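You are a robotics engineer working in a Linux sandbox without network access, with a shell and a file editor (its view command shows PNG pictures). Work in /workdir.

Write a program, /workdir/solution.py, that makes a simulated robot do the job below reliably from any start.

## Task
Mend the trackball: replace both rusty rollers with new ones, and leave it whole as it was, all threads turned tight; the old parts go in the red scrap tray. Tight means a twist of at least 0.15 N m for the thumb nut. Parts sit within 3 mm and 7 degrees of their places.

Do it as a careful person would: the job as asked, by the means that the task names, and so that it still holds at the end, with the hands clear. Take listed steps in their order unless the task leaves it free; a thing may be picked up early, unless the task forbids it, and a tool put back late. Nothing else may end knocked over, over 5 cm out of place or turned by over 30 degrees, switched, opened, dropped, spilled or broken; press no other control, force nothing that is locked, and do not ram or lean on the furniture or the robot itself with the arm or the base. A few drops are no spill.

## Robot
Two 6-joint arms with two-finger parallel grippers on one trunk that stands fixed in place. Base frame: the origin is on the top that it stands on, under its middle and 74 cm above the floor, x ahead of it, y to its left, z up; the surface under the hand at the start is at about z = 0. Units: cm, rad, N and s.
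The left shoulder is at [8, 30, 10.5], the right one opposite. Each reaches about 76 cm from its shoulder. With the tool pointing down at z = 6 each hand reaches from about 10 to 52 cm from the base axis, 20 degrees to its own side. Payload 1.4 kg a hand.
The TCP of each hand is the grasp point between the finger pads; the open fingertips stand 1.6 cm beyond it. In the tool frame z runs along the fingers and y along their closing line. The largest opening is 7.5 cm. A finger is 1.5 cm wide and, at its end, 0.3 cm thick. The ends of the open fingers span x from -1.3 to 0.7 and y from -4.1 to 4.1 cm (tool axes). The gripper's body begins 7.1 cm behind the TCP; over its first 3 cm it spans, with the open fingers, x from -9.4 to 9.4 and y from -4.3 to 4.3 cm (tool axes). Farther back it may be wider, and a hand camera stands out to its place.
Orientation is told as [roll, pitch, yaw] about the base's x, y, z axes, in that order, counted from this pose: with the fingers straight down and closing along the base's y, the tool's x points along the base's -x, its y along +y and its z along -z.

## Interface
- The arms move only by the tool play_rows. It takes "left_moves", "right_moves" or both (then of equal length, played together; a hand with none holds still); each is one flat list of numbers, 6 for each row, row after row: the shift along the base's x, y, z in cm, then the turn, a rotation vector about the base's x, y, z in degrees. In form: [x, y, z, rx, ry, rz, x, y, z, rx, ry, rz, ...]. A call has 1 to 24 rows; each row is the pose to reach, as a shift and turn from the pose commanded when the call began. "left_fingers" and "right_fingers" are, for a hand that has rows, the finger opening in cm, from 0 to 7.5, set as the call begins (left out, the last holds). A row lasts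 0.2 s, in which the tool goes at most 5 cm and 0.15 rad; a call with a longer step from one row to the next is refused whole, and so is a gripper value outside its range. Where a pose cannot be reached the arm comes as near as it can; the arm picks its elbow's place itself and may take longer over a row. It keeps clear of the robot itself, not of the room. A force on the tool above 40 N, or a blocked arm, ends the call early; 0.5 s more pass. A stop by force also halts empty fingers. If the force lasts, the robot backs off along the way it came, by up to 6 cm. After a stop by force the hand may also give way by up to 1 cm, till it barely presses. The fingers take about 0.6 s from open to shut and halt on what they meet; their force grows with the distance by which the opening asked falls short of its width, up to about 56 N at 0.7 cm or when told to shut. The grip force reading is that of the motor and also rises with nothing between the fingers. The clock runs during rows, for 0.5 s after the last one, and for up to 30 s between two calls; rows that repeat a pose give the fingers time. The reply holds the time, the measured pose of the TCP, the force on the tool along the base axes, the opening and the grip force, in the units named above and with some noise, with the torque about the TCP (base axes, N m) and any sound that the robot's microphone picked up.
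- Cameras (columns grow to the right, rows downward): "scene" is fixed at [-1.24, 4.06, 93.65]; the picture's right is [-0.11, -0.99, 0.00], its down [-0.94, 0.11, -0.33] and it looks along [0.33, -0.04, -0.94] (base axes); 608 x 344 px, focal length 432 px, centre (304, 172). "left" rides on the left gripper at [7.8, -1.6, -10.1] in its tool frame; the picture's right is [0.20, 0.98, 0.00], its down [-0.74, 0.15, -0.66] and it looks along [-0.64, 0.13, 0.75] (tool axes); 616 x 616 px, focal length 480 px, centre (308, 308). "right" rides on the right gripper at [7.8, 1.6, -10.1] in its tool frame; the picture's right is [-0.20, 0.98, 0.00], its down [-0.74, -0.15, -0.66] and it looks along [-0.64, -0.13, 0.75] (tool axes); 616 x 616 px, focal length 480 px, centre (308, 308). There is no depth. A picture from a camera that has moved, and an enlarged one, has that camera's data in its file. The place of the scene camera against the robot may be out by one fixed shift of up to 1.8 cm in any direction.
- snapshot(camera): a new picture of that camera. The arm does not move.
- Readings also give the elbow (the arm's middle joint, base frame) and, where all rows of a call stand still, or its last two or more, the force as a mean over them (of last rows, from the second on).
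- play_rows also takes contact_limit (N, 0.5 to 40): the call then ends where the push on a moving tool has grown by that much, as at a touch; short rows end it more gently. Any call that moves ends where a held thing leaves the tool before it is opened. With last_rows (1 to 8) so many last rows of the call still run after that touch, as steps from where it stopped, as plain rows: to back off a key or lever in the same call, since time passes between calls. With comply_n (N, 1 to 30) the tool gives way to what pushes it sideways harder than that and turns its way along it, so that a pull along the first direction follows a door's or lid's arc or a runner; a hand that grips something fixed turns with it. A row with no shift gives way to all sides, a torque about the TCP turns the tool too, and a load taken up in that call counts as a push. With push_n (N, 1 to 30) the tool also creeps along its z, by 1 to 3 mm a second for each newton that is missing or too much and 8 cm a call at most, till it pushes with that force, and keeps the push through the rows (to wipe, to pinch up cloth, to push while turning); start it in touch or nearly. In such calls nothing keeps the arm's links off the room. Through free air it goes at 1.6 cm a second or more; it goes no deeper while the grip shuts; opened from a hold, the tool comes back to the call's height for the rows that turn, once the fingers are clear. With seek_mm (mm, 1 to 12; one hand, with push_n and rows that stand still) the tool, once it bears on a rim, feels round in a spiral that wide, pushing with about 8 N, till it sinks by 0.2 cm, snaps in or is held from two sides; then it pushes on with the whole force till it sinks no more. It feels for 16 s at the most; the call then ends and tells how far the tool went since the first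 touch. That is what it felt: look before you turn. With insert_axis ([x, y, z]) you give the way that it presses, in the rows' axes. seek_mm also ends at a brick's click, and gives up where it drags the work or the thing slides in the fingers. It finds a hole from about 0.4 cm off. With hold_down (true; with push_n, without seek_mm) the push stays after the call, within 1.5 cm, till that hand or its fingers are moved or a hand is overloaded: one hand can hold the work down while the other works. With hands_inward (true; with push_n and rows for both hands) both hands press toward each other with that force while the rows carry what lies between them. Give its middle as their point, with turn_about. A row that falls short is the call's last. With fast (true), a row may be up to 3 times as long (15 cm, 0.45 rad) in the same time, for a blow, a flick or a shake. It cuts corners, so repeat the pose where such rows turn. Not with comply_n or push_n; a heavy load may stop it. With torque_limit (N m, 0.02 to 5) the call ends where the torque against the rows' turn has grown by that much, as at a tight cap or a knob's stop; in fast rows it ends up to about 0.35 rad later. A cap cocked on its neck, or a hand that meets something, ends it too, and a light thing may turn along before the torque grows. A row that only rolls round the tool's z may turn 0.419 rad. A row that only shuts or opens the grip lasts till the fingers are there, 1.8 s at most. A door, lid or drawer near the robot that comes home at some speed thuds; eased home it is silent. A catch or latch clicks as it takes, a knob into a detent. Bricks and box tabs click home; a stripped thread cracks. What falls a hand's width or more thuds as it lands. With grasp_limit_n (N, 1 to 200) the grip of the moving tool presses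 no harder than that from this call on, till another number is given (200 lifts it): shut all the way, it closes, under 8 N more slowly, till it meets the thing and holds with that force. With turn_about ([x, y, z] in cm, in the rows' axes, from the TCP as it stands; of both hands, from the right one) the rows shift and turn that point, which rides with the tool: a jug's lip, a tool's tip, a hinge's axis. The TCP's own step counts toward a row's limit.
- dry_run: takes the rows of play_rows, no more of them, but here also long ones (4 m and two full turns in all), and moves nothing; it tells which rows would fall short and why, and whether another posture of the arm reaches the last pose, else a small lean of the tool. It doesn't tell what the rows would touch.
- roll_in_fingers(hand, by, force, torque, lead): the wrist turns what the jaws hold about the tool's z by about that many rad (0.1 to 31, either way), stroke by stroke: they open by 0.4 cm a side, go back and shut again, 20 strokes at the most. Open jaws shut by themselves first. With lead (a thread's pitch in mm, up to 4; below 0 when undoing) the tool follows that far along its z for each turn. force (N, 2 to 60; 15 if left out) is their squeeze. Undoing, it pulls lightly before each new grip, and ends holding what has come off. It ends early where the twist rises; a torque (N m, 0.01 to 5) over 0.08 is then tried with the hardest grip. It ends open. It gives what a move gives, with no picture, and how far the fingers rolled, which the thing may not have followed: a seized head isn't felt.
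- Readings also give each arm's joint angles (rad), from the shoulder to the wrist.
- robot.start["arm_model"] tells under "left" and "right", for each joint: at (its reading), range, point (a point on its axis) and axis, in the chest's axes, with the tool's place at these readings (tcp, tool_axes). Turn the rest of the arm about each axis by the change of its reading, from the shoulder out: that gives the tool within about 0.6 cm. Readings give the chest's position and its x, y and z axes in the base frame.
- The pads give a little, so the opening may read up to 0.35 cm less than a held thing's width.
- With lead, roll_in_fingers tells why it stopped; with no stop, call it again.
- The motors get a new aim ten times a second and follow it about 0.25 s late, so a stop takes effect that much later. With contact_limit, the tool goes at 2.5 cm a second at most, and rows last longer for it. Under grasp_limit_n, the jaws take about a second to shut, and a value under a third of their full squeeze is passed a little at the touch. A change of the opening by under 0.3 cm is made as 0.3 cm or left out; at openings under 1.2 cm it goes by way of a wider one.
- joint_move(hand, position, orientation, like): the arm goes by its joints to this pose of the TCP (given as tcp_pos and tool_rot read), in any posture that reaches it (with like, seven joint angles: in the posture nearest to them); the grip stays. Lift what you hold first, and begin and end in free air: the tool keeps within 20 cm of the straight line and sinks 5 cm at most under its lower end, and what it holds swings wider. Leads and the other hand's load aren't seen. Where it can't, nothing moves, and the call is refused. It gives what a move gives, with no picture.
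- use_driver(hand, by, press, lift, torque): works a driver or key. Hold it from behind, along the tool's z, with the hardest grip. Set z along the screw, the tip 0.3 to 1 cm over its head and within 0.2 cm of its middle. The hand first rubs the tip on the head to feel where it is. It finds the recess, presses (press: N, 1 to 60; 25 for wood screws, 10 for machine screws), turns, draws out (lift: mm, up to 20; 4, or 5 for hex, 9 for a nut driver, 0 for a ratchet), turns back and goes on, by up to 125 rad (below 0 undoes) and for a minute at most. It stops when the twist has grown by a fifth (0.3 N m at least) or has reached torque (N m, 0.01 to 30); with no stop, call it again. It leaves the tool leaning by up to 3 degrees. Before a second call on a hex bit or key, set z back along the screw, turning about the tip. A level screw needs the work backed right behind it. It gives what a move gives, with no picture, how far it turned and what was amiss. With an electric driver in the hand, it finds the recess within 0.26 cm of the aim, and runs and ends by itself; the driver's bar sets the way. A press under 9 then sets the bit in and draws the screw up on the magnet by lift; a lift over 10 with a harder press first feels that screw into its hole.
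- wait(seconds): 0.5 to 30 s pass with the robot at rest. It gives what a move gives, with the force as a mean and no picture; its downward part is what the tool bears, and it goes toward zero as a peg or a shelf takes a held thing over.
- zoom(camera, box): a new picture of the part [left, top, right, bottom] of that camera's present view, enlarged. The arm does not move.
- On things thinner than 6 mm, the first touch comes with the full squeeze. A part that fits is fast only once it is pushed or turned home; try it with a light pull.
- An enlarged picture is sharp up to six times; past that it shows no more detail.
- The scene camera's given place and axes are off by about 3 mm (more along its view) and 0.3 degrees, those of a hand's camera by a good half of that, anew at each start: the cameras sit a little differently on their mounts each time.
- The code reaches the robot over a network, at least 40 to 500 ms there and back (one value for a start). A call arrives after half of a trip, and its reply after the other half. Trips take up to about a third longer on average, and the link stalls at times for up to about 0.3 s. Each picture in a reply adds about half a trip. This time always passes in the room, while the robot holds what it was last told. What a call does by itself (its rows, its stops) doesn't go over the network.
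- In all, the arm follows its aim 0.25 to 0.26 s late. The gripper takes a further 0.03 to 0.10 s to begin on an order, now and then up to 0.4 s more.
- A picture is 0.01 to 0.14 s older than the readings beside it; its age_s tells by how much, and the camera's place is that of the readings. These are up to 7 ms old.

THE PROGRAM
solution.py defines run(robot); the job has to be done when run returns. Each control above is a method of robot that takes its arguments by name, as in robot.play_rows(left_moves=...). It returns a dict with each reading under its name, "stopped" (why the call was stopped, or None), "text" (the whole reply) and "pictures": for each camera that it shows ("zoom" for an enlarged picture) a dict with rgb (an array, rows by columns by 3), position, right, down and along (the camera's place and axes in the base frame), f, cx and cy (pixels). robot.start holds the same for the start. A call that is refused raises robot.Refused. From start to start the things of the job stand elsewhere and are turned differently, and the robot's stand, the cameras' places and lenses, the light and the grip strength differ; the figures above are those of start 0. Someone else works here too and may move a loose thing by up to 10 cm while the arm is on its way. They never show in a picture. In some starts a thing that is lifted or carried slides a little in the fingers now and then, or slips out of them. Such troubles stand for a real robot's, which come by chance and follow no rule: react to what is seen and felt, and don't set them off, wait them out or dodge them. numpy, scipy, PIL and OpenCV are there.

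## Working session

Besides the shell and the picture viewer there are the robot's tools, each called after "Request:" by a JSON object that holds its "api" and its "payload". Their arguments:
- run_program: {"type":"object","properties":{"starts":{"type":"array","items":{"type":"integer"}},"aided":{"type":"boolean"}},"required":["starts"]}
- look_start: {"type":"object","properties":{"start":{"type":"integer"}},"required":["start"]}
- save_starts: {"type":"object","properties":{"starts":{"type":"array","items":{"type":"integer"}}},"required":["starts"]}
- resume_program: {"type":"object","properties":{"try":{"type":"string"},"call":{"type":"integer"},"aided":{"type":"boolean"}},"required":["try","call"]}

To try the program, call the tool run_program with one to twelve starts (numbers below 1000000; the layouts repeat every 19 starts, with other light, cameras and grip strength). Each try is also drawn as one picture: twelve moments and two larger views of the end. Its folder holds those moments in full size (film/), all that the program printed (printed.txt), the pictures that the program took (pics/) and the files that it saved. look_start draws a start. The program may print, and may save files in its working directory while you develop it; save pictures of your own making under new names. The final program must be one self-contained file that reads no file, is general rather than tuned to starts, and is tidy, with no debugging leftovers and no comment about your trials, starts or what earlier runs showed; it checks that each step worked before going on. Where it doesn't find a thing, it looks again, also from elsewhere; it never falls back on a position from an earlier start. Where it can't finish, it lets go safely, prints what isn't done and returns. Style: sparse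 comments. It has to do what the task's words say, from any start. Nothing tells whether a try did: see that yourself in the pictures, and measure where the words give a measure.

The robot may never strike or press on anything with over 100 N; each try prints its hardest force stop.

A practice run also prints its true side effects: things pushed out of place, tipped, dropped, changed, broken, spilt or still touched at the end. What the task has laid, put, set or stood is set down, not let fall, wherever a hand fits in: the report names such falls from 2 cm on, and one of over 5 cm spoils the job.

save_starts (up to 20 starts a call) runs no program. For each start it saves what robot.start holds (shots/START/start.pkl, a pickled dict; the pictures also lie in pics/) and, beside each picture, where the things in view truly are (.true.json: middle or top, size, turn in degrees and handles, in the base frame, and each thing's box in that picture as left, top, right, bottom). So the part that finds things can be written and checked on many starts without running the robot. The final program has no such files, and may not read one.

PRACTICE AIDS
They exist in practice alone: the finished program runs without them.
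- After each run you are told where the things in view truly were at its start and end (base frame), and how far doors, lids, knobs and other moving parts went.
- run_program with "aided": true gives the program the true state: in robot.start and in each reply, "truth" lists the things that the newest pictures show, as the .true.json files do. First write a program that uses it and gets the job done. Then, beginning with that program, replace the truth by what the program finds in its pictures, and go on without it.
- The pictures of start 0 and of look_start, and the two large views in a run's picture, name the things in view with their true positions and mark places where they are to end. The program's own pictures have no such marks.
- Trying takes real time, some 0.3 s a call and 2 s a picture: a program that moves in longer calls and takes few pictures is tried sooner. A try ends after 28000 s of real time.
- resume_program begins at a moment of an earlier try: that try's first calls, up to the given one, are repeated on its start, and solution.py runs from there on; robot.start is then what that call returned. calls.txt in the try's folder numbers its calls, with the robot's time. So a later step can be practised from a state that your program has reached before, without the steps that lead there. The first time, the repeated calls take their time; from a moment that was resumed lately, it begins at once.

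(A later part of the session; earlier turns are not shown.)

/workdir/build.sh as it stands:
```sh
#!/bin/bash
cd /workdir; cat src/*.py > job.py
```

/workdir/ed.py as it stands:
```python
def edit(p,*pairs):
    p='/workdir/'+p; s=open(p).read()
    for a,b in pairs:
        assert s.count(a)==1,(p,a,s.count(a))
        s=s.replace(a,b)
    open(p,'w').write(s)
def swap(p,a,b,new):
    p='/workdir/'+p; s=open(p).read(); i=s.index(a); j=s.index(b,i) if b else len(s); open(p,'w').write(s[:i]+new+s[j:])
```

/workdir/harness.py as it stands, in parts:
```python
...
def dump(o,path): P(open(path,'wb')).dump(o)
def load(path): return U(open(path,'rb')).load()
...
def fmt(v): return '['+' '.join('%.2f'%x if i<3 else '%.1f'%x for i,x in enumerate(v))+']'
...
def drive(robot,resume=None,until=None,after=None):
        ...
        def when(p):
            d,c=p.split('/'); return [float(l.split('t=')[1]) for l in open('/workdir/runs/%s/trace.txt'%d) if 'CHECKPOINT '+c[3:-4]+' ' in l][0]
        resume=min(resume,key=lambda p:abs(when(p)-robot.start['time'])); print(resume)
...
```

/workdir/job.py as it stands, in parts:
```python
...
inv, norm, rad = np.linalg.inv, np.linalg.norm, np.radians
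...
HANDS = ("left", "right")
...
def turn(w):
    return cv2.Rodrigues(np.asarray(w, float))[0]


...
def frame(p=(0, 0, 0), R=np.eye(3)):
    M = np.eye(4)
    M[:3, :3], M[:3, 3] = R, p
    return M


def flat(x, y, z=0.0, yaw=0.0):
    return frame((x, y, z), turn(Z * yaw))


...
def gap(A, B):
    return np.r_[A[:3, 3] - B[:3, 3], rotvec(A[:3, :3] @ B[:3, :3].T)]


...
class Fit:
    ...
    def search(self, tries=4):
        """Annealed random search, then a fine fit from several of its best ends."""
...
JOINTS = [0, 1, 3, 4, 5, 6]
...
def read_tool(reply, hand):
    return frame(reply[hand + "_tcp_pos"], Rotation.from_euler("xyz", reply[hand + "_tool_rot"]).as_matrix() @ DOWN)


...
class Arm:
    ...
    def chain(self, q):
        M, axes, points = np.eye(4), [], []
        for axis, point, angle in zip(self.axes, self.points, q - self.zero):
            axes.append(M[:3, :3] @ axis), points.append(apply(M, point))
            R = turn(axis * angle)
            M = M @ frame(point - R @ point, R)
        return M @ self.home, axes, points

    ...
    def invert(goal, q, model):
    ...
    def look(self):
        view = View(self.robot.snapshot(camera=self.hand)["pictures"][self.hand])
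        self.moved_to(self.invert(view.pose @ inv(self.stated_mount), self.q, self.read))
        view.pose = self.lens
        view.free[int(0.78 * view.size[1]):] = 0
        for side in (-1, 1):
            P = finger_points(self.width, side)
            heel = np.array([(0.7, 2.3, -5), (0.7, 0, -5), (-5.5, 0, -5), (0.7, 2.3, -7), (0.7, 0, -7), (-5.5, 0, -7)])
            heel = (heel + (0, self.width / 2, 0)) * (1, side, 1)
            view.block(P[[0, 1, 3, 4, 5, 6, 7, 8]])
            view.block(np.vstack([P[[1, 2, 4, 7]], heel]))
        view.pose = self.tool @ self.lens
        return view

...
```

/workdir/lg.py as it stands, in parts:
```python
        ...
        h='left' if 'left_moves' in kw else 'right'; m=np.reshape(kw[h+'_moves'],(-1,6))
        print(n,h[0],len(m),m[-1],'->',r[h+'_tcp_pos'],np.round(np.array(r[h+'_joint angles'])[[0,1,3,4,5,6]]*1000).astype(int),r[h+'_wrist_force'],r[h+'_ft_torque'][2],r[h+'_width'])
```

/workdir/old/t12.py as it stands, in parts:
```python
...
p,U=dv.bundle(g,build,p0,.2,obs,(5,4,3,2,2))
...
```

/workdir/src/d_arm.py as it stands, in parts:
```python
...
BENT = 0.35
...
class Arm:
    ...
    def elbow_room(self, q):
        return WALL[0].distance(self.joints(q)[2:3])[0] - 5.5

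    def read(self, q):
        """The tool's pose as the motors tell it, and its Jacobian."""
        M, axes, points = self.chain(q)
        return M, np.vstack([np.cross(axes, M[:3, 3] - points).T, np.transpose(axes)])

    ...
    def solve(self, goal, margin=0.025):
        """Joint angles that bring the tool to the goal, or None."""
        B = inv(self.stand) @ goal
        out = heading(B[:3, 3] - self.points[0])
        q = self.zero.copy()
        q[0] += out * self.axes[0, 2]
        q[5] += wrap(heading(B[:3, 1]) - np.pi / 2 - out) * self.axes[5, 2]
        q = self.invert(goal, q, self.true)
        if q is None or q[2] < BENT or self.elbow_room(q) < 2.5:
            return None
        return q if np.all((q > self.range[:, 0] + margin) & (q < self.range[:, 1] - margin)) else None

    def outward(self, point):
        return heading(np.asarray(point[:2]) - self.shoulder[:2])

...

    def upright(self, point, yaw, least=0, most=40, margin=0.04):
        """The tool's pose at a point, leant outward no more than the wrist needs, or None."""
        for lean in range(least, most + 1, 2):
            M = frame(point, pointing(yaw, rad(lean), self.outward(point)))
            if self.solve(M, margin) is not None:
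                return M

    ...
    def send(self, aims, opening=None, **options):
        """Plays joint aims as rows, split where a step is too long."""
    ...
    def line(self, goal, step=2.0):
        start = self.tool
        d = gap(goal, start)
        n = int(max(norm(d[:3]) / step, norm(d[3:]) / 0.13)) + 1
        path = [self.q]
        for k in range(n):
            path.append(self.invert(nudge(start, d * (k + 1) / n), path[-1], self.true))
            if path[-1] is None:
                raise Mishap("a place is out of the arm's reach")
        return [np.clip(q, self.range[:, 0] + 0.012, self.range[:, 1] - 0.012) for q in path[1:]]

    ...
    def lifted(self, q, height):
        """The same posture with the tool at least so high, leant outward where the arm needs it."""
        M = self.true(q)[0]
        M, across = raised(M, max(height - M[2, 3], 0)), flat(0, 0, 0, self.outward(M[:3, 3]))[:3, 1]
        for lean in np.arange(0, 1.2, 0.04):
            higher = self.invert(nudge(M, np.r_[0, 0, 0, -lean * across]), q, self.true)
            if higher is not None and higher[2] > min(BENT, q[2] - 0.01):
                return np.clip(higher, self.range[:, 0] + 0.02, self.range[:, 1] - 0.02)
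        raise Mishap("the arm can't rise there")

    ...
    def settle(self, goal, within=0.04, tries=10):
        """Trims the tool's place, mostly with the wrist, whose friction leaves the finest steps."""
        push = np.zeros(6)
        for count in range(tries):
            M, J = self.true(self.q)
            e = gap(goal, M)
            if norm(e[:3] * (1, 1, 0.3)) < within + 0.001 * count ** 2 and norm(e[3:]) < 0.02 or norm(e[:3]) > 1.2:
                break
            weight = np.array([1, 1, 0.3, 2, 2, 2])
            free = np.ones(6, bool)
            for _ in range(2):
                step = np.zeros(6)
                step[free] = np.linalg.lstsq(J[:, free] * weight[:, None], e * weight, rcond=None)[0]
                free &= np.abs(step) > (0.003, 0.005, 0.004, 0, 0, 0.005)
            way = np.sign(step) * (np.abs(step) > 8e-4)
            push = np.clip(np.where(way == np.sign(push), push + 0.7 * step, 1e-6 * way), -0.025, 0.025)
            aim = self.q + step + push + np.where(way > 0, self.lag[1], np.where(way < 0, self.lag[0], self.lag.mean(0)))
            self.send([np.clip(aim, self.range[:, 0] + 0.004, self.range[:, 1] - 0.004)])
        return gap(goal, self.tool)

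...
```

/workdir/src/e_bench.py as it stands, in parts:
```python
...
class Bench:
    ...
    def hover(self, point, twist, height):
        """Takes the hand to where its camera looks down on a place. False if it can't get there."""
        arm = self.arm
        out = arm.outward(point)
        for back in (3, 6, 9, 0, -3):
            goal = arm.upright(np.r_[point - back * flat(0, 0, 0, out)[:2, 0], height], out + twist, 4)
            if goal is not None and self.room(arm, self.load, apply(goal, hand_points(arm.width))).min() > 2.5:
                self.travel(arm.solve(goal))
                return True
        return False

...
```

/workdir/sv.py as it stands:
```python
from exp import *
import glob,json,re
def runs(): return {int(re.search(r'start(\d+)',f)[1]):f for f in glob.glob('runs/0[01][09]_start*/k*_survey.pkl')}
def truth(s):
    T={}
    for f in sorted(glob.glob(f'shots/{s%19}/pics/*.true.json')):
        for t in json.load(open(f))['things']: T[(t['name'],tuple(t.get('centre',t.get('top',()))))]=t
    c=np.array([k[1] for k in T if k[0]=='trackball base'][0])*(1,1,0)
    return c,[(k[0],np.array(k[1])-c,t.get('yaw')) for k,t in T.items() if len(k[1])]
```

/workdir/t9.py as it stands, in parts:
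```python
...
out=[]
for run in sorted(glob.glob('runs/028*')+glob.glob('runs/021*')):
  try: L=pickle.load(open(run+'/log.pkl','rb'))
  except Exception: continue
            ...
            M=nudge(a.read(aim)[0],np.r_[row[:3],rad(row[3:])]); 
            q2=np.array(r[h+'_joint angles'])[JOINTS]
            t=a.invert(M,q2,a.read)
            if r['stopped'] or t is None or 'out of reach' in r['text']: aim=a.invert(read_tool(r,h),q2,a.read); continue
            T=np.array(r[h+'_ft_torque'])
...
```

```bash
cd /workdir; cat > t10.py <<'E'
from harness import *
from job import *
import glob,re
C={0:(36.3,2.6),3:(36.3,2.6),12:(36.3,2.6),5:(31.3,-2.4),10:(36.3,7.6),13:(36.3,7.6),14:(36.3,7.6),17:(36.3,7.6),11:(36.3,-2.4),16:(36.3,-2.4)}
data={}
for run in sorted(glob.glob('runs/028*')):
    st=int(run.split('start')[1]); c=C.get(st%19,(31.3,7.6))
    L={n:(name,kw,r) for n,name,kw,r in pickle.load(open(run+'/log.pkl','rb'))}
    j=load(sorted(glob.glob(run+'/cp_1*.pkl'))[-1])[1][1]
    good={}
    for l in open(run+'/trace.txt'):
        m=re.search(r'case (0\.\d\d)/(\d+)',l); m2=re.search(r' ar (0\.\d\d)/(\d+)',l)
        cnt=(int(m[2]) if m and float(m[1])>.55 else 0),(int(m2[2]) if m2 and float(m2[1])>.55 else 0)
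        if cnt[0]>200 or sum(cnt)>300: good[int(l.split()[0][1:])]=cnt
    for f in sorted(glob.glob(run+'/k*.pkl')):
        n=int(os.path.basename(f)[1:5])
        if n not in good or 'spot' in f or L[n][0]!='snapshot': continue
        h=L[n][1]['camera']; a=j.arms[HANDS.index(h)]
        pose=load(f)['view']['pose']
        T=flat(*c)@pose@inv(a.lens); R=read_tool(L[n][2],h)
        data.setdefault((st,h),[]).append((n,T,R,a.invert(R,np.array(L[n][2][h+'_joint angles'])[JOINTS],a.read),L[n][2][h+'_width']))
    data[(st,'arms')]=j.arms
dump(data,'v/data.pkl')
for key in [(69,'right'),(59,'left'),(75,'right')]:
    print(key); last=None
    for n,T,R,q,w in data[key]:
        if last is None or norm(q-last)>0.35:
            print(n,q,R[:3,3],fmt(gap(T,R)*D)); last=q
E
python t10.py
```

```text
Traceback (most recent call last):
  File "/workdir/t10.py", line 20, in <module>
    T=flat(*c)@pose@inv(a.lens); R=read_tool(L[n][2],h)
                                   ~~~~~~~~~^^^^^^^^^^^
  File "/workdir/job.py", line 658, in read_tool
    return frame(reply[hand + "_tcp_pos"], Rotation.from_euler("xyz", reply[hand + "_tool_rot"]).as_matrix() @ DOWN)
                 ~~~~~^^^^^^^^^^^^^^^^^^^
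KeyError: 'left_tcp_pos'
```

```bash
cd /workdir; python - <<'E'
from ed import *
edit('t10.py',("        T=flat","        r=next(L[k][2] for k in range(n,0,-1) if h+'_tcp_pos' in L[k][2])\n        T=flat"),("read_tool(L[n][2],h)","read_tool(r,h)"),("L[n][2][h+'_joint angles']","r[h+'_joint angles']"),("L[n][2][h+'_width']","r[h+'_width']"))
E
python t10.py
```

```text
(69, 'right')
19 [ 0.8   0.65  0.8   1.48  1.56 -0.  ] [35.54  0.55 16.03] [0.50 -1.09 -0.43 -4.4 1.2 0.9]
21 [ 0.91  0.64  0.9   1.47  1.54 -0.74] [33.85  1.67 14.34] [0.70 -1.25 -0.39 -4.4 0.8 0.8]
23 [0.76 0.62 0.92 1.46 1.53 0.72] [33.77  1.33 14.5 ] [0.30 -1.02 -0.50 -4.4 1.5 1.1]
29 [ 0.86 -0.25  2.12  1.14  1.54  0.02] [ 18.17 -14.79  10.15] [0.65 -1.36 -0.13 -4.4 1.0 0.5]
106 [ 0.73  0.65  0.97  1.48  1.48 -1.82] [41.17 -2.   12.08] [0.50 -0.79 -0.29 -3.7 1.4 1.3]
108 [ 0.72  0.26  1.78  0.99  1.54 -0.04] [29.64 -8.72  5.94] [0.46 -1.19 -0.20 -3.9 1.6 1.2]
261 [ 0.8   0.78  0.85  1.31  1.42 -0.74] [39.21  3.39  9.31] [0.60 -1.31 -0.47 -4.1 1.2 0.9]
291 [0.87 0.82 0.79 1.36 1.67 0.88] [35.35  7.24  9.29] [0.54 -1.45 -0.69 -4.6 1.1 1.0]
355 [ 0.82  0.89  0.74  1.38  1.47 -0.72] [39.01  3.61  7.23] [0.56 -1.42 -0.53 -4.6 1.4 0.8]
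390 [ 1.25 -0.14  2.21  0.97  2.08  0.53] [ 18.72 -11.65   7.06] [1.26 -1.65 -0.09 -5.2 -0.5 0.8]
411 [0.84 0.88 0.76 1.37 1.6  0.86] [35.59  7.2   7.27] [0.40 -1.36 -0.63 -4.6 1.4 1.2]
644 [ 0.73  0.25  1.71  1.06  1.53 -0.04] [29.63 -8.32  8.  ] [0.59 -1.30 -0.15 -4.0 1.4 0.9]
657 [ 0.74  0.63  1.02  1.43  1.47 -1.82] [40.88 -1.48 11.46] [0.61 -1.25 -0.27 -3.9 1.3 1.0]
(59, 'left')
6 [ 0.78  0.32  1.31  1.45  1.57 -0.  ] [28.79  7.27 16.1 ] [0.59 0.98 0.05 3.6 1.5 -3.7]
8 [0.64 0.15 1.59 1.27 1.54 0.67] [28.67  8.94 14.29] [0.18 0.99 -0.24 3.6 1.8 -3.6]
10 [ 0.83  0.16  1.59  1.26  1.55 -0.68] [28.74  8.74 13.8 ] [0.70 1.00 -0.09 3.9 1.3 -3.2]
104 [0.65 0.44 1.3  1.35 1.54 1.84] [35.46  1.39 12.17] [-0.02 0.98 -0.39 3.3 1.5 -3.5]
112 [0.73 0.1  1.8  1.18 1.54 0.05] [25.47 11.6  10.28] [0.50 1.09 -0.02 3.6 1.7 -3.7]
117 [ 0.89 -0.09  2.08  1.09  1.54 -1.69] [25.59 11.99  8.28] [0.66 0.95 -0.21 4.3 1.2 -3.6]
182 [ 0.57 -0.12  1.94  1.27  1.55  1.79] [25.61 12.05 12.51] [-0.01 0.85 -0.31 3.2 1.8 -3.5]
191 [0.54 0.22 1.56 1.29 1.54 0.6 ] [31.05 11.46 12.76] [0.18 0.81 -0.06 3.0 2.0 -3.5]
229 [0.74 0.37 1.5  1.21 1.54 0.01] [30.62  6.73  9.25] [0.60 0.94 -0.01 3.6 1.6 -3.2]
359 [ 0.73  0.78  0.9   1.34  1.5  -0.63] [40.26  1.09  8.09] [0.49 0.93 -0.25 3.8 1.7 -3.1]
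374 [0.63 0.13 1.87 0.94 1.64 0.69] [30.46 10.03  7.48] [0.22 1.02 -0.23 3.6 1.8 -3.2]
405 [0.66 0.34 1.55 1.19 1.54 0.72] [30.73  6.34  9.27] [0.36 1.10 -0.07 3.3 1.8 -3.3]
468 [ 0.94 -0.12  2.12  1.07  1.54 -0.05] [18.27 12.89  7.69] [0.94 1.22 0.01 4.0 1.0 -3.2]
482 [ 0.57 -0.11  1.97  1.22  1.55  1.79] [26.06 11.6  11.76] [0.02 0.76 -0.47 3.5 2.1 -3.3]
509 [0.72 0.09 1.78 1.2  1.54 0.04] [25.69 11.7  10.97] [0.55 0.90 0.06 3.4 1.8 -3.3]
564 [0.65 0.07 1.82 1.19 1.55 0.54] [25.56 11.69 10.7 ] [0.51 0.94 -0.06 3.4 2.0 -3.3]
611 [0.65 0.45 1.31 1.33 1.56 1.87] [36.08  1.63 11.48] [0.03 0.76 -0.45 3.4 1.9 -3.5]
(75, 'right')
19 [0.98 0.62 0.85 1.42 1.57 0.  ] [29.74  5.63 15.96] [0.89 -1.84 -0.76 -5.1 2.2 1.7]
21 [ 1.08  0.69  0.8   1.46  1.57 -0.69] [29.01  7.62 14.53] [1.27 -1.71 -0.75 -5.1 1.7 1.6]
23 [0.94 0.67 0.82 1.45 1.55 0.76] [29.14  7.49 14.78] [0.88 -1.74 -0.87 -4.7 2.4 1.8]
25 [ 0.9  -0.37  2.07  1.29  1.56  0.03] [ 16.36 -16.54  13.59] [0.61 -1.70 -0.38 -4.3 2.6 1.8]
33 [0.85 0.34 1.5  1.15 1.56 0.03] [29.02 -3.25 10.37] [0.75 -1.72 -0.40 -4.3 2.9 1.6]
35 [0.86 0.85 0.67 1.41 1.57 0.03] [36.54  5.54 10.93] [0.96 -1.78 -0.72 -4.4 2.8 1.5]
40 [0.79 0.62 1.16 1.3  1.6  1.86] [35.44  4.79  8.8 ] [0.30 -1.65 -0.86 -4.0 3.5 1.7]
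114 [ 0.93  0.61  1.02  1.43  1.51 -1.79] [35.61  3.96 12.6 ] [0.81 -1.57 -0.78 -4.6 2.8 1.5]
253 [ 0.97  0.8   0.8   1.29  1.46 -0.56] [33.69  9.14  9.69] [1.13 -1.76 -0.84 -4.8 2.4 1.4]
278 [1.04 0.9  0.61 1.43 1.71 1.05] [30.04 13.52 10.02] [1.17 -2.00 -1.00 -5.3 2.1 1.2]
296 [0.76 0.44 1.31 1.22 1.65 0.63] [33.62 -2.24 11.48] [0.43 -1.58 -0.51 -4.1 3.3 1.4]
300 [0.77 0.38 1.32 1.29 1.56 0.03] [31.85 -4.41 13.35] [0.57 -1.62 -0.38 -4.2 3.2 1.1]
302 [0.78 0.8  0.89 1.44 1.49 0.05] [34.59  0.72  7.75] [0.93 -1.69 -0.16 -3.8 2.9 1.1]
358 [1.2  0.44 1.46 1.16 1.59 1.42] [16.64  8.59  8.2 ] [1.39 -2.17 -0.84 -5.4 1.3 1.3]
380 [ 1.02  0.98  0.57  1.41  1.62 -0.52] [34.04 10.19  7.56] [0.93 -1.98 -1.05 -5.7 2.8 1.4]
409 [ 0.9   0.29  1.65  1.13  1.49 -1.73] [31.43 -2.67  8.42] [0.66 -1.62 -0.69 -4.4 2.9 1.1]
437 [1.22 0.35 1.65 0.98 1.56 0.03] [17.98  3.31  6.08] [1.52 -2.11 -0.59 -5.5 1.2 1.1]
454 [1.01 0.96 0.59 1.41 1.64 1.03] [30.57 13.76  7.73] [0.75 -2.18 -1.16 -5.6 2.8 1.5]
863 [ 0.49 -0.2   2.08  1.11  1.57  0.04] [ 24.57 -19.92  10.13] [0.01 -1.05 -0.19 -2.8 4.1 1.0]
```

```bash
cd /workdir; cat > t11.py <<'E'
from harness import *
from job import *
data=load('v/data.pkl')
W=np.r_[1,1,1,20,20,20]
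def grav(a,q):
    M,axes,pts=a.chain(q); out=[]
    cm=[(pts[1]+pts[2])/2,(pts[2]+pts[3])/2,pts[4],(M@frame((0,0,-10)))[:3,3]]; m=[1.2,1,.6,1.0]
    for j,first in ((1,0),(2,1),(3,2),(4,3)):
        out.append(sum(mm*np.cross(c-pts[j],-Z)@axes[j] for c,mm in zip(cm[first:],m[first:]))/100)
    return np.array(out)
for key,rows in data.items():
    if key[1]=='arms': continue
    a=data[(key[0],'arms')][HANDS.index(key[1])]
    sel=[];last=None
    for r in rows:
        if last is None or norm(r[3]-last)>0.1: sel.append(r); last=r[3]
    if len(sel)<10: continue
    G=[grav(a,r[3]) for r in sel]
    def fit(model,n):
        f=lambda p:np.concatenate([gap(r[1],model(p,r[3],g))*W for r,g in zip(sel,G)]+[p*0.05])
        s=least_squares(f,np.zeros(n)); e=s.fun[:-n].reshape(-1,6); return s.x,np.sqrt((e[:,:3]**2).sum(1).mean()),np.sqrt((e[:,3:]**2).sum(1).mean())/20*57.3
    A=fit(lambda p,q,g:a.chain(q+p)[0],6)
    S=fit(lambda p,q,g:flat(p[6],p[7],p[8])@a.chain(q+p[:6])[0],9)
    B=fit(lambda p,q,g:a.chain(q+p[:6])[0]@frame(p[6:9],turn(p[9:12])),12)
    Cc=fit(lambda p,q,g:a.chain(q+p[:6]+np.r_[0,p[6:10]*g,0])[0],10)
    print(key,len(sel),'A %.2f %.2f'%A[1:],'S %.2f %.2f'%S[1:],'B %.2f %.2f'%B[1:],'C %.2f %.2f'%Cc[1:],np.round(A[0]*100,1),S[0][6:])
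print(a.points, a.home[:3,3])
E
python t11.py
```

```text
(59, 'left') 23 A 0.36 0.40 S 0.11 0.31 B 0.35 0.38 C 0.26 0.50 [-1.   4.4 -4.7  6.2  2.6 -7. ] [ 1.38 -0.18 -0.26]
(59, 'right') 12 A 0.14 0.26 S 0.10 0.23 B 0.11 0.24 C 0.13 0.25 [-0.8  0.5  0.8  0.7 -0.3 -1.4] [ 0.28 -0.03  0.11]
(61, 'left') 16 A 0.22 0.39 S 0.13 0.37 B 0.18 0.38 C 0.17 0.40 [ 0.1 -2.4  2.9 -2.8 -1.8  4.4] [-0.85 -0.13 -0.19]
(61, 'right') 25 A 0.20 0.43 S 0.13 0.39 B 0.17 0.40 C 0.18 0.42 [ 0.9  2.3 -2.3  2.3  4.2  0.4] [ 0.58  0.08 -0.21]
(65, 'left') 20 A 0.26 0.35 S 0.12 0.33 B 0.26 0.35 C 0.23 0.39 [-2.8  2.4 -2.2  4.1 -1.7 -4.2] [ 1.05  0.25 -0.34]
(65, 'right') 14 A 0.25 0.40 S 0.13 0.26 B 0.18 0.33 C 0.22 0.46 [ 0.5  3.4 -4.3  3.9  4.1 -7.6] [ 0.47  0.39 -0.06]
(66, 'left') 24 A 0.18 0.33 S 0.15 0.31 B 0.17 0.30 C 0.16 0.34 [ 2.3 -0.8  0.8 -1.7  3.2  0.5] [-0.44 -0.2   0.11]
(66, 'right') 12 A 0.14 0.29 S 0.11 0.25 B 0.12 0.27 C 0.13 0.30 [ 1.   2.2 -1.9  1.6  3.8 -3. ] [ 0.31  0.14 -0.08]
(67, 'left') 21 A 0.17 0.31 S 0.17 0.30 B 0.15 0.30 C 0.17 0.31 [ 0.7  0.1 -0.4 -0.   1.5 -0.5] [-0.09 -0.08  0.03]
(67, 'right') 18 A 0.13 0.20 S 0.11 0.17 B 0.12 0.20 C 0.11 0.18 [-0.3 -0.6  1.7 -1.1 -2.3 -2.9] [-0.26 -0.1   0.27]
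(68, 'left') 15 A 0.28 0.33 S 0.14 0.27 B 0.24 0.31 C 0.23 0.39 [ 1.7  3.3 -4.7  4.   6.7 -6.2] [ 0.67 -0.41 -0.05]
(68, 'right') 23 A 0.13 0.30 S 0.13 0.30 B 0.13 0.30 C 0.12 0.29 [ 0.4 -0.1  0.3  0.1  2.2  6. ] [-0.09 -0.05  0.08]
(69, 'left') 16 A 0.38 0.32 S 0.13 0.28 B 0.35 0.34 C 0.28 0.43 [ 2.8 -4.2  5.2 -6.5  1.6  2.5] [-1.42 -0.02 -0.13]
(69, 'right') 22 A 0.46 0.59 S 0.18 0.27 B 0.42 0.61 C 0.40 0.62 [-1.6  3.5 -3.5  6.   3.4 -3.7] [ 1.33  0.08 -0.12]
(70, 'left') 16 A 0.22 0.32 S 0.14 0.32 B 0.20 0.31 C 0.22 0.32 [ 3.4 -0.1 -0.2 -0.4  7.8 -3.1] [-0.4  -0.71 -0.12]
(70, 'right') 21 A 0.17 0.35 S 0.10 0.23 B 0.14 0.36 C 0.13 0.31 [ 0.1 -0.1  0.5 -0.6 -0.7  1.3] [-0.25 -0.28  0.2 ]
(73, 'left') 12 A 0.14 0.31 S 0.12 0.31 B 0.13 0.29 C 0.13 0.31 [ 0.4 -1.1  2.1 -1.5  1.3  3.3] [-0.12  0.18 -0.17]
(73, 'right') 21 A 0.37 0.40 S 0.10 0.24 B 0.35 0.35 C 0.29 0.51 [ 2.8 -4.1  5.5 -7.   2.7  6.6] [-1.41  0.08  0.2 ]
(75, 'left') 23 A 0.16 0.33 S 0.15 0.33 B 0.14 0.31 C 0.15 0.31 [ 0.7  0.2 -0.1 -0.2  0.9 -3.6] [ 0.09  0.07 -0.34]
(75, 'right') 31 A 0.51 0.67 S 0.19 0.40 B 0.44 0.55 C 0.46 0.71 [-3.5  4.8 -4.6  8.3  0.9 -6. ] [ 1.66  0.12 -0.23]
[[  6.01 -29.98   6.41]
 [  8.01 -29.96  10.5 ]
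 [ 19.19 -29.86  34.42]
 [ 44.32 -29.65  36.61]
 [ 48.22 -29.61  29.18]
 [ 44.25 -29.63  25.68]] [ 39.76 -29.53  12.61]
```

```bash
cd /workdir; python - <<'E'
s=open('t11.py').read()
i=s.index("    A=fit(")
s=s[:i]+'''    S=fit(lambda p,q,g:flat(p[6],p[7],p[8])@a.chain(q+p[:6])[0],9)
    pred=a.home[:3,3]-a.chain(a.zero+S[0][:6])[0][:3,3]
    def e2(p,q,g):
        M,J=a.read(q); t=q+np.linalg.solve(J,np.r_[p[6:9],0,0,0]); M2,J=a.read(t); t=t+np.linalg.solve(J,gap(flat(*p[6:9])@M,M2))
        return a.chain(t+p[:6])[0]
    E2=fit(e2,9)
    pred2=a.home[:3,3]-a.chain(a.zero+E2[0][:6])[0][:3,3]
    print(key,'S %.3f %.2f'%S[1:],'E2 %.3f %.2f'%E2[1:],np.round(S[0][:6]*100,1),S[0][6:],pred,'|',E2[0][6:],pred2)
'''
open('t12.py','w').write(s)
E
python t12.py
```

```text
(59, 'left') S 0.112 0.31 E2 0.112 0.30 [ 1.   0.3 -0.6  6.6  2.5 -5. ] [ 1.38 -0.18 -0.26] [ 1.42 -0.32 -0.37] | [ 1.41 -0.16 -0.27] [ 1.42 -0.33 -0.38]
(59, 'right') S 0.099 0.23 E2 0.100 0.23 [-0.3  0.2  1.7  0.3 -0.3 -0.8] [ 0.28 -0.03  0.11] [0.44 0.08 0.38] | [ 0.29 -0.04  0.09] [0.44 0.07 0.37]
(61, 'left') S 0.130 0.37 E2 0.131 0.37 [-1.6 -0.2 -0.6 -1.6 -1.7  2.7] [-0.85 -0.13 -0.19] [-0.52 -0.15 -0.13] | [-0.85 -0.11 -0.19] [-0.53 -0.15 -0.13]
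(61, 'right') S 0.133 0.39 E2 0.133 0.39 [ 1.8  0.9 -0.7  2.5  4.3  1.3] [ 0.58  0.08 -0.21] [ 0.42  0.06 -0.  ] | [ 0.58  0.08 -0.21] [ 0.41  0.06 -0.01]
(65, 'left') S 0.124 0.33 E2 0.123 0.33 [-0.3  0.1 -0.7  5.  -1.8 -1.8] [ 1.05  0.25 -0.34] [ 1.05  0.09 -0.37] | [ 1.08  0.26 -0.35] [ 1.07  0.09 -0.37]
(65, 'right') S 0.127 0.26 E2 0.126 0.26 [ 0.9  1.3 -1.1  3.3  4.1 -7.3] [ 0.47  0.39 -0.06] [0.51 0.73 0.01] | [ 0.47  0.4  -0.05] [0.51 0.74 0.01]
(66, 'left') S 0.149 0.31 E2 0.149 0.31 [ 1.1 -0.   0.2 -2.   3.2 -0.7] [-0.44 -0.2   0.11] [-0.44 -0.18  0.11] | [-0.43 -0.2   0.11] [-0.42 -0.18  0.11]
(66, 'right') S 0.107 0.25 E2 0.107 0.25 [ 1.4  1.2 -0.7  1.7  3.8 -2.7] [ 0.31  0.14 -0.08] [0.23 0.29 0.15] | [ 0.31  0.14 -0.07] [0.22 0.29 0.16]
(67, 'left') S 0.172 0.30 E2 0.172 0.30 [ 0.4  0.2 -0.4 -0.1  1.5 -0.8] [-0.09 -0.08  0.03] [-0.12 -0.15 -0.03] | [-0.09 -0.09  0.03] [-0.12 -0.15 -0.03]
(67, 'right') S 0.110 0.17 E2 0.110 0.17 [-0.6  0.2  1.4 -1.9 -2.4 -3.1] [-0.26 -0.1   0.27] [-0.13 -0.07  0.43] | [-0.25 -0.1   0.26] [-0.13 -0.07  0.42]
(68, 'left') S 0.141 0.27 E2 0.141 0.27 [ 2.1  0.4 -0.5  3.   6.7 -5.9] [ 0.67 -0.41 -0.05] [ 0.58 -0.69 -0.16] | [ 0.66 -0.41 -0.05] [ 0.58 -0.72 -0.16]
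(68, 'right') S 0.127 0.30 E2 0.127 0.30 [ 0.4  0.2  0.1 -0.1  2.2  5.9] [-0.09 -0.05  0.08] [-0.02 -0.02  0.1 ] | [-0.09 -0.05  0.08] [-0.02 -0.02  0.1 ]
(69, 'left') S 0.135 0.28 E2 0.140 0.29 [ 0.7  0.2 -1.5 -4.5  1.5  0.6] [-1.42 -0.02 -0.13] [-1.41  0.05 -0.06] | [-1.36 -0.01 -0.1 ] [-1.36  0.07 -0.03]
(69, 'right') S 0.184 0.27 E2 0.180 0.28 [ 0.5  0.7  0.3  6.   3.4 -1.6] [ 1.33  0.08 -0.12] [ 1.48  0.48 -0.07] | [ 1.39  0.02 -0.17] [ 1.47  0.45 -0.13]
(70, 'left') S 0.136 0.32 E2 0.136 0.32 [ 1.5 -0.2 -0.4  0.1  7.8 -5. ] [-0.4  -0.71 -0.12] [-0.11 -1.02 -0.22] | [-0.38 -0.72 -0.1 ] [-0.07 -1.03 -0.21]
(70, 'right') S 0.104 0.23 E2 0.104 0.23 [ 0.1  0.9 -0.2 -1.3 -0.7  1.2] [-0.25 -0.28  0.2 ] [-0.37 -0.2   0.31] | [-0.26 -0.28  0.19] [-0.37 -0.19  0.3 ]
(73, 'left') S 0.125 0.31 E2 0.125 0.31 [ 0.5 -0.2 -0.1 -0.4  1.3  3.3] [-0.12  0.18 -0.17] [-0.11  0.1  -0.04] | [-0.12  0.17 -0.17] [-0.11  0.1  -0.04]
(73, 'right') S 0.100 0.24 E2 0.102 0.24 [ 0.5 -0.4  0.6 -6.3  2.6  4.2] [-1.41  0.08  0.2 ] [-1.39  0.05  0.29] | [-1.37  0.07  0.22] [-1.36  0.05  0.29]
(75, 'left') S 0.149 0.33 E2 0.149 0.33 [ 1.  -0.  -1.1  1.1  0.9 -3.3] [ 0.09  0.07 -0.34] [ 0.01  0.03 -0.3 ] | [ 0.09  0.07 -0.31] [ 0.01  0.03 -0.27]
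(75, 'right') S 0.186 0.40 E2 0.178 0.41 [-0.7  1.2  0.1  8.1  0.9 -3.2] [ 1.66  0.12 -0.23] [ 1.93  0.53 -0.07] | [ 1.71  0.18 -0.13] [1.98 0.58 0.01]
```

```bash
cd /workdir; python - <<'E'
from ed import *
edit('src/d_arm.py',
('''        if q is None or q[2] < BENT or self.elbow_room(q) < 2.5:
            return None
        return q if np.all((q > self.range[:, 0] + margin) & (q < self.range[:, 1] - margin)) else None
''','''        if q is None or self.elbow_room(q) < 2.5 or self.bend(q) < BENT:
            return None
        return q if np.all(self.limited(q, margin) == q) else None
'''),
('''    def outward(self, point):''','''    def misread(self, q):
        """By how much the real angles exceed the readings, which err in the tool's lean far more than in its place."""
        offsets = self.error[:6]
        shift = self.home[:3, 3] - self.chain(self.zero + offsets)[0][:3, 3]
        return offsets + np.linalg.lstsq(self.read(q + offsets)[1], np.r_[shift, 0, 0, 0], rcond=1e-4)[0]

    def bend(self, q):
        return q[2] + min(self.misread(q)[2] + 0.06, 0)

    def limited(self, q, margin):
        """The nearest angles that keep off the joints' stops, both as read and really."""
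        off = self.misread(q)
        return np.clip(q, self.range[:, 0] + margin - np.minimum(off + 0.02, 0), self.range[:, 1] - margin - np.maximum(off - 0.02, 0))

    def outward(self, point):'''),
('''    def upright(self, point, yaw, least=0, most=40, margin=0.04):
        """The tool's pose at a point, leant outward no more than the wrist needs, or None."""
        for lean in range(least, most + 1, 2):''','''    def upright(self, point, yaw):
        """The tool's pose at a point, leant outward little more than the wrist needs, or None."""
        for lean in range(4, 41, 2):'''),
('if self.solve(M, margin) is not None:','if self.solve(M, 0.08) is not None:'),
('return [np.clip(q, self.range[:, 0] + 0.012, self.range[:, 1] - 0.012) for q in path[1:]]','return [self.limited(q, 0.012) for q in path[1:]]'),
('''            if higher is not None and higher[2] > min(BENT, q[2] - 0.01):
                return np.clip(higher, self.range[:, 0] + 0.02, self.range[:, 1] - 0.02)''','''            if higher is not None and self.bend(higher) > min(BENT, self.bend(q) - 0.01):
                return self.limited(higher, 0.02)'''),
('self.send([np.clip(aim, self.range[:, 0] + 0.004, self.range[:, 1] - 0.004)])','self.send([self.limited(aim, 0.004)])'))
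edit('src/e_bench.py',('out + twist, 4)','out + twist)'))
E
grep -n "upright\|self.way" src/*.py; ./build.sh; python - <<'E'
from harness import *
import glob
o=np.load('v/j.npy')
for run in sorted(glob.glob('runs/028*')+glob.glob('runs/021*43')):
    j=load(sorted(glob.glob(run+'/cp_1*.pkl'))[-1])[1][1]
    for ia,a in enumerate(j.arms):
        s=o[(o[:,0]==ia)&(o[:,14]==int(run[-2:]))&(o[:,4]>1.35)]
        r=np.array([x[4]+a.misread(x[1:7])[3] for x in s]); e=s[:,10]-s[:,4]
        ok=e<0.02; bad=(e>0.035)&(s[:,10]>1.44)
        print(run[-2:],ia,'%.3f'%a.error[3],'ok max %.3f'%r[ok].max(),'bad',r[bad][:10], 'min bend %.2f'%min(a.bend(x[1:7]) for x in s))
E
```

```text
src/d_arm.py:44:        self.aim, self.way = self.q.copy(), np.zeros(6)
src/d_arm.py:144:    def upright(self, point, yaw):
src/d_arm.py:198:        self.way = np.where(way != 0, way, self.way)
src/e_bench.py:115:            goal = arm.upright(np.r_[point - back * flat(0, 0, 0, out)[:2, 0], height], out + twist)
src/f_job.py:35:        for cost, arm, held in ways or self.ways(thing.part.holds):
src/f_job.py:179:        ways = self.ways(NEW.holds[:len(NEW.holds) // 2])
src/f_job.py:222:        ways = [(cost, np.diff(self.span(arm, held, stud))[0], arm, held) for cost, arm, held in self.ways(NUT.holds)]
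43 0 0.106 ok max 1.580 bad [] min bend 0.93
43 1 0.007 ok max 1.546 bad [] min bend 0.76
59 0 0.057 ok max 1.670 bad [1.64 1.71 1.67 1.67 1.71 1.77 1.67 1.67 1.67 1.67] min bend -0.17
59 1 0.009 ok max 1.526 bad [] min bend 0.56
61 0 -0.026 ok max 1.467 bad [] min bend 0.58
61 1 0.015 ok max 1.796 bad [1.5  1.52] min bend 0.04
65 0 0.035 ok max 1.577 bad [] min bend 0.83
65 1 0.036 ok max 1.604 bad [] min bend 0.48
66 0 -0.019 ok max 1.517 bad [] min bend 0.82
66 1 0.020 ok max 1.600 bad [] min bend 0.45
67 0 -0.004 ok max 1.529 bad [1.48 1.45 1.45 1.45 1.46] min bend 0.57
67 1 -0.013 ok max 1.495 bad [] min bend 0.37
68 0 0.025 ok max 1.649 bad [] min bend 0.48
68 1 -0.004 ok max 1.485 bad [] min bend 0.80
69 0 -0.053 ok max 1.421 bad [] min bend 0.81
69 1 0.062 ok max 1.604 bad [1.6  1.6  1.61 1.62 1.6  1.6  1.61 1.6  1.6  1.61] min bend 0.09
70 0 -0.002 ok max 1.625 bad [] min bend 0.37
70 1 -0.015 ok max 1.495 bad [] min bend 0.53
73 0 -0.006 ok max 1.486 bad [] min bend 0.78
73 1 -0.061 ok max 1.435 bad [1.36 1.38 1.39] min bend 0.83
75 0 -0.002 ok max 1.558 bad [] min bend 0.63
75 1 0.084 ok max 1.586 bad [1.59 1.59 1.59 1.59 1.59 1.6  1.59] min bend 0.33
```

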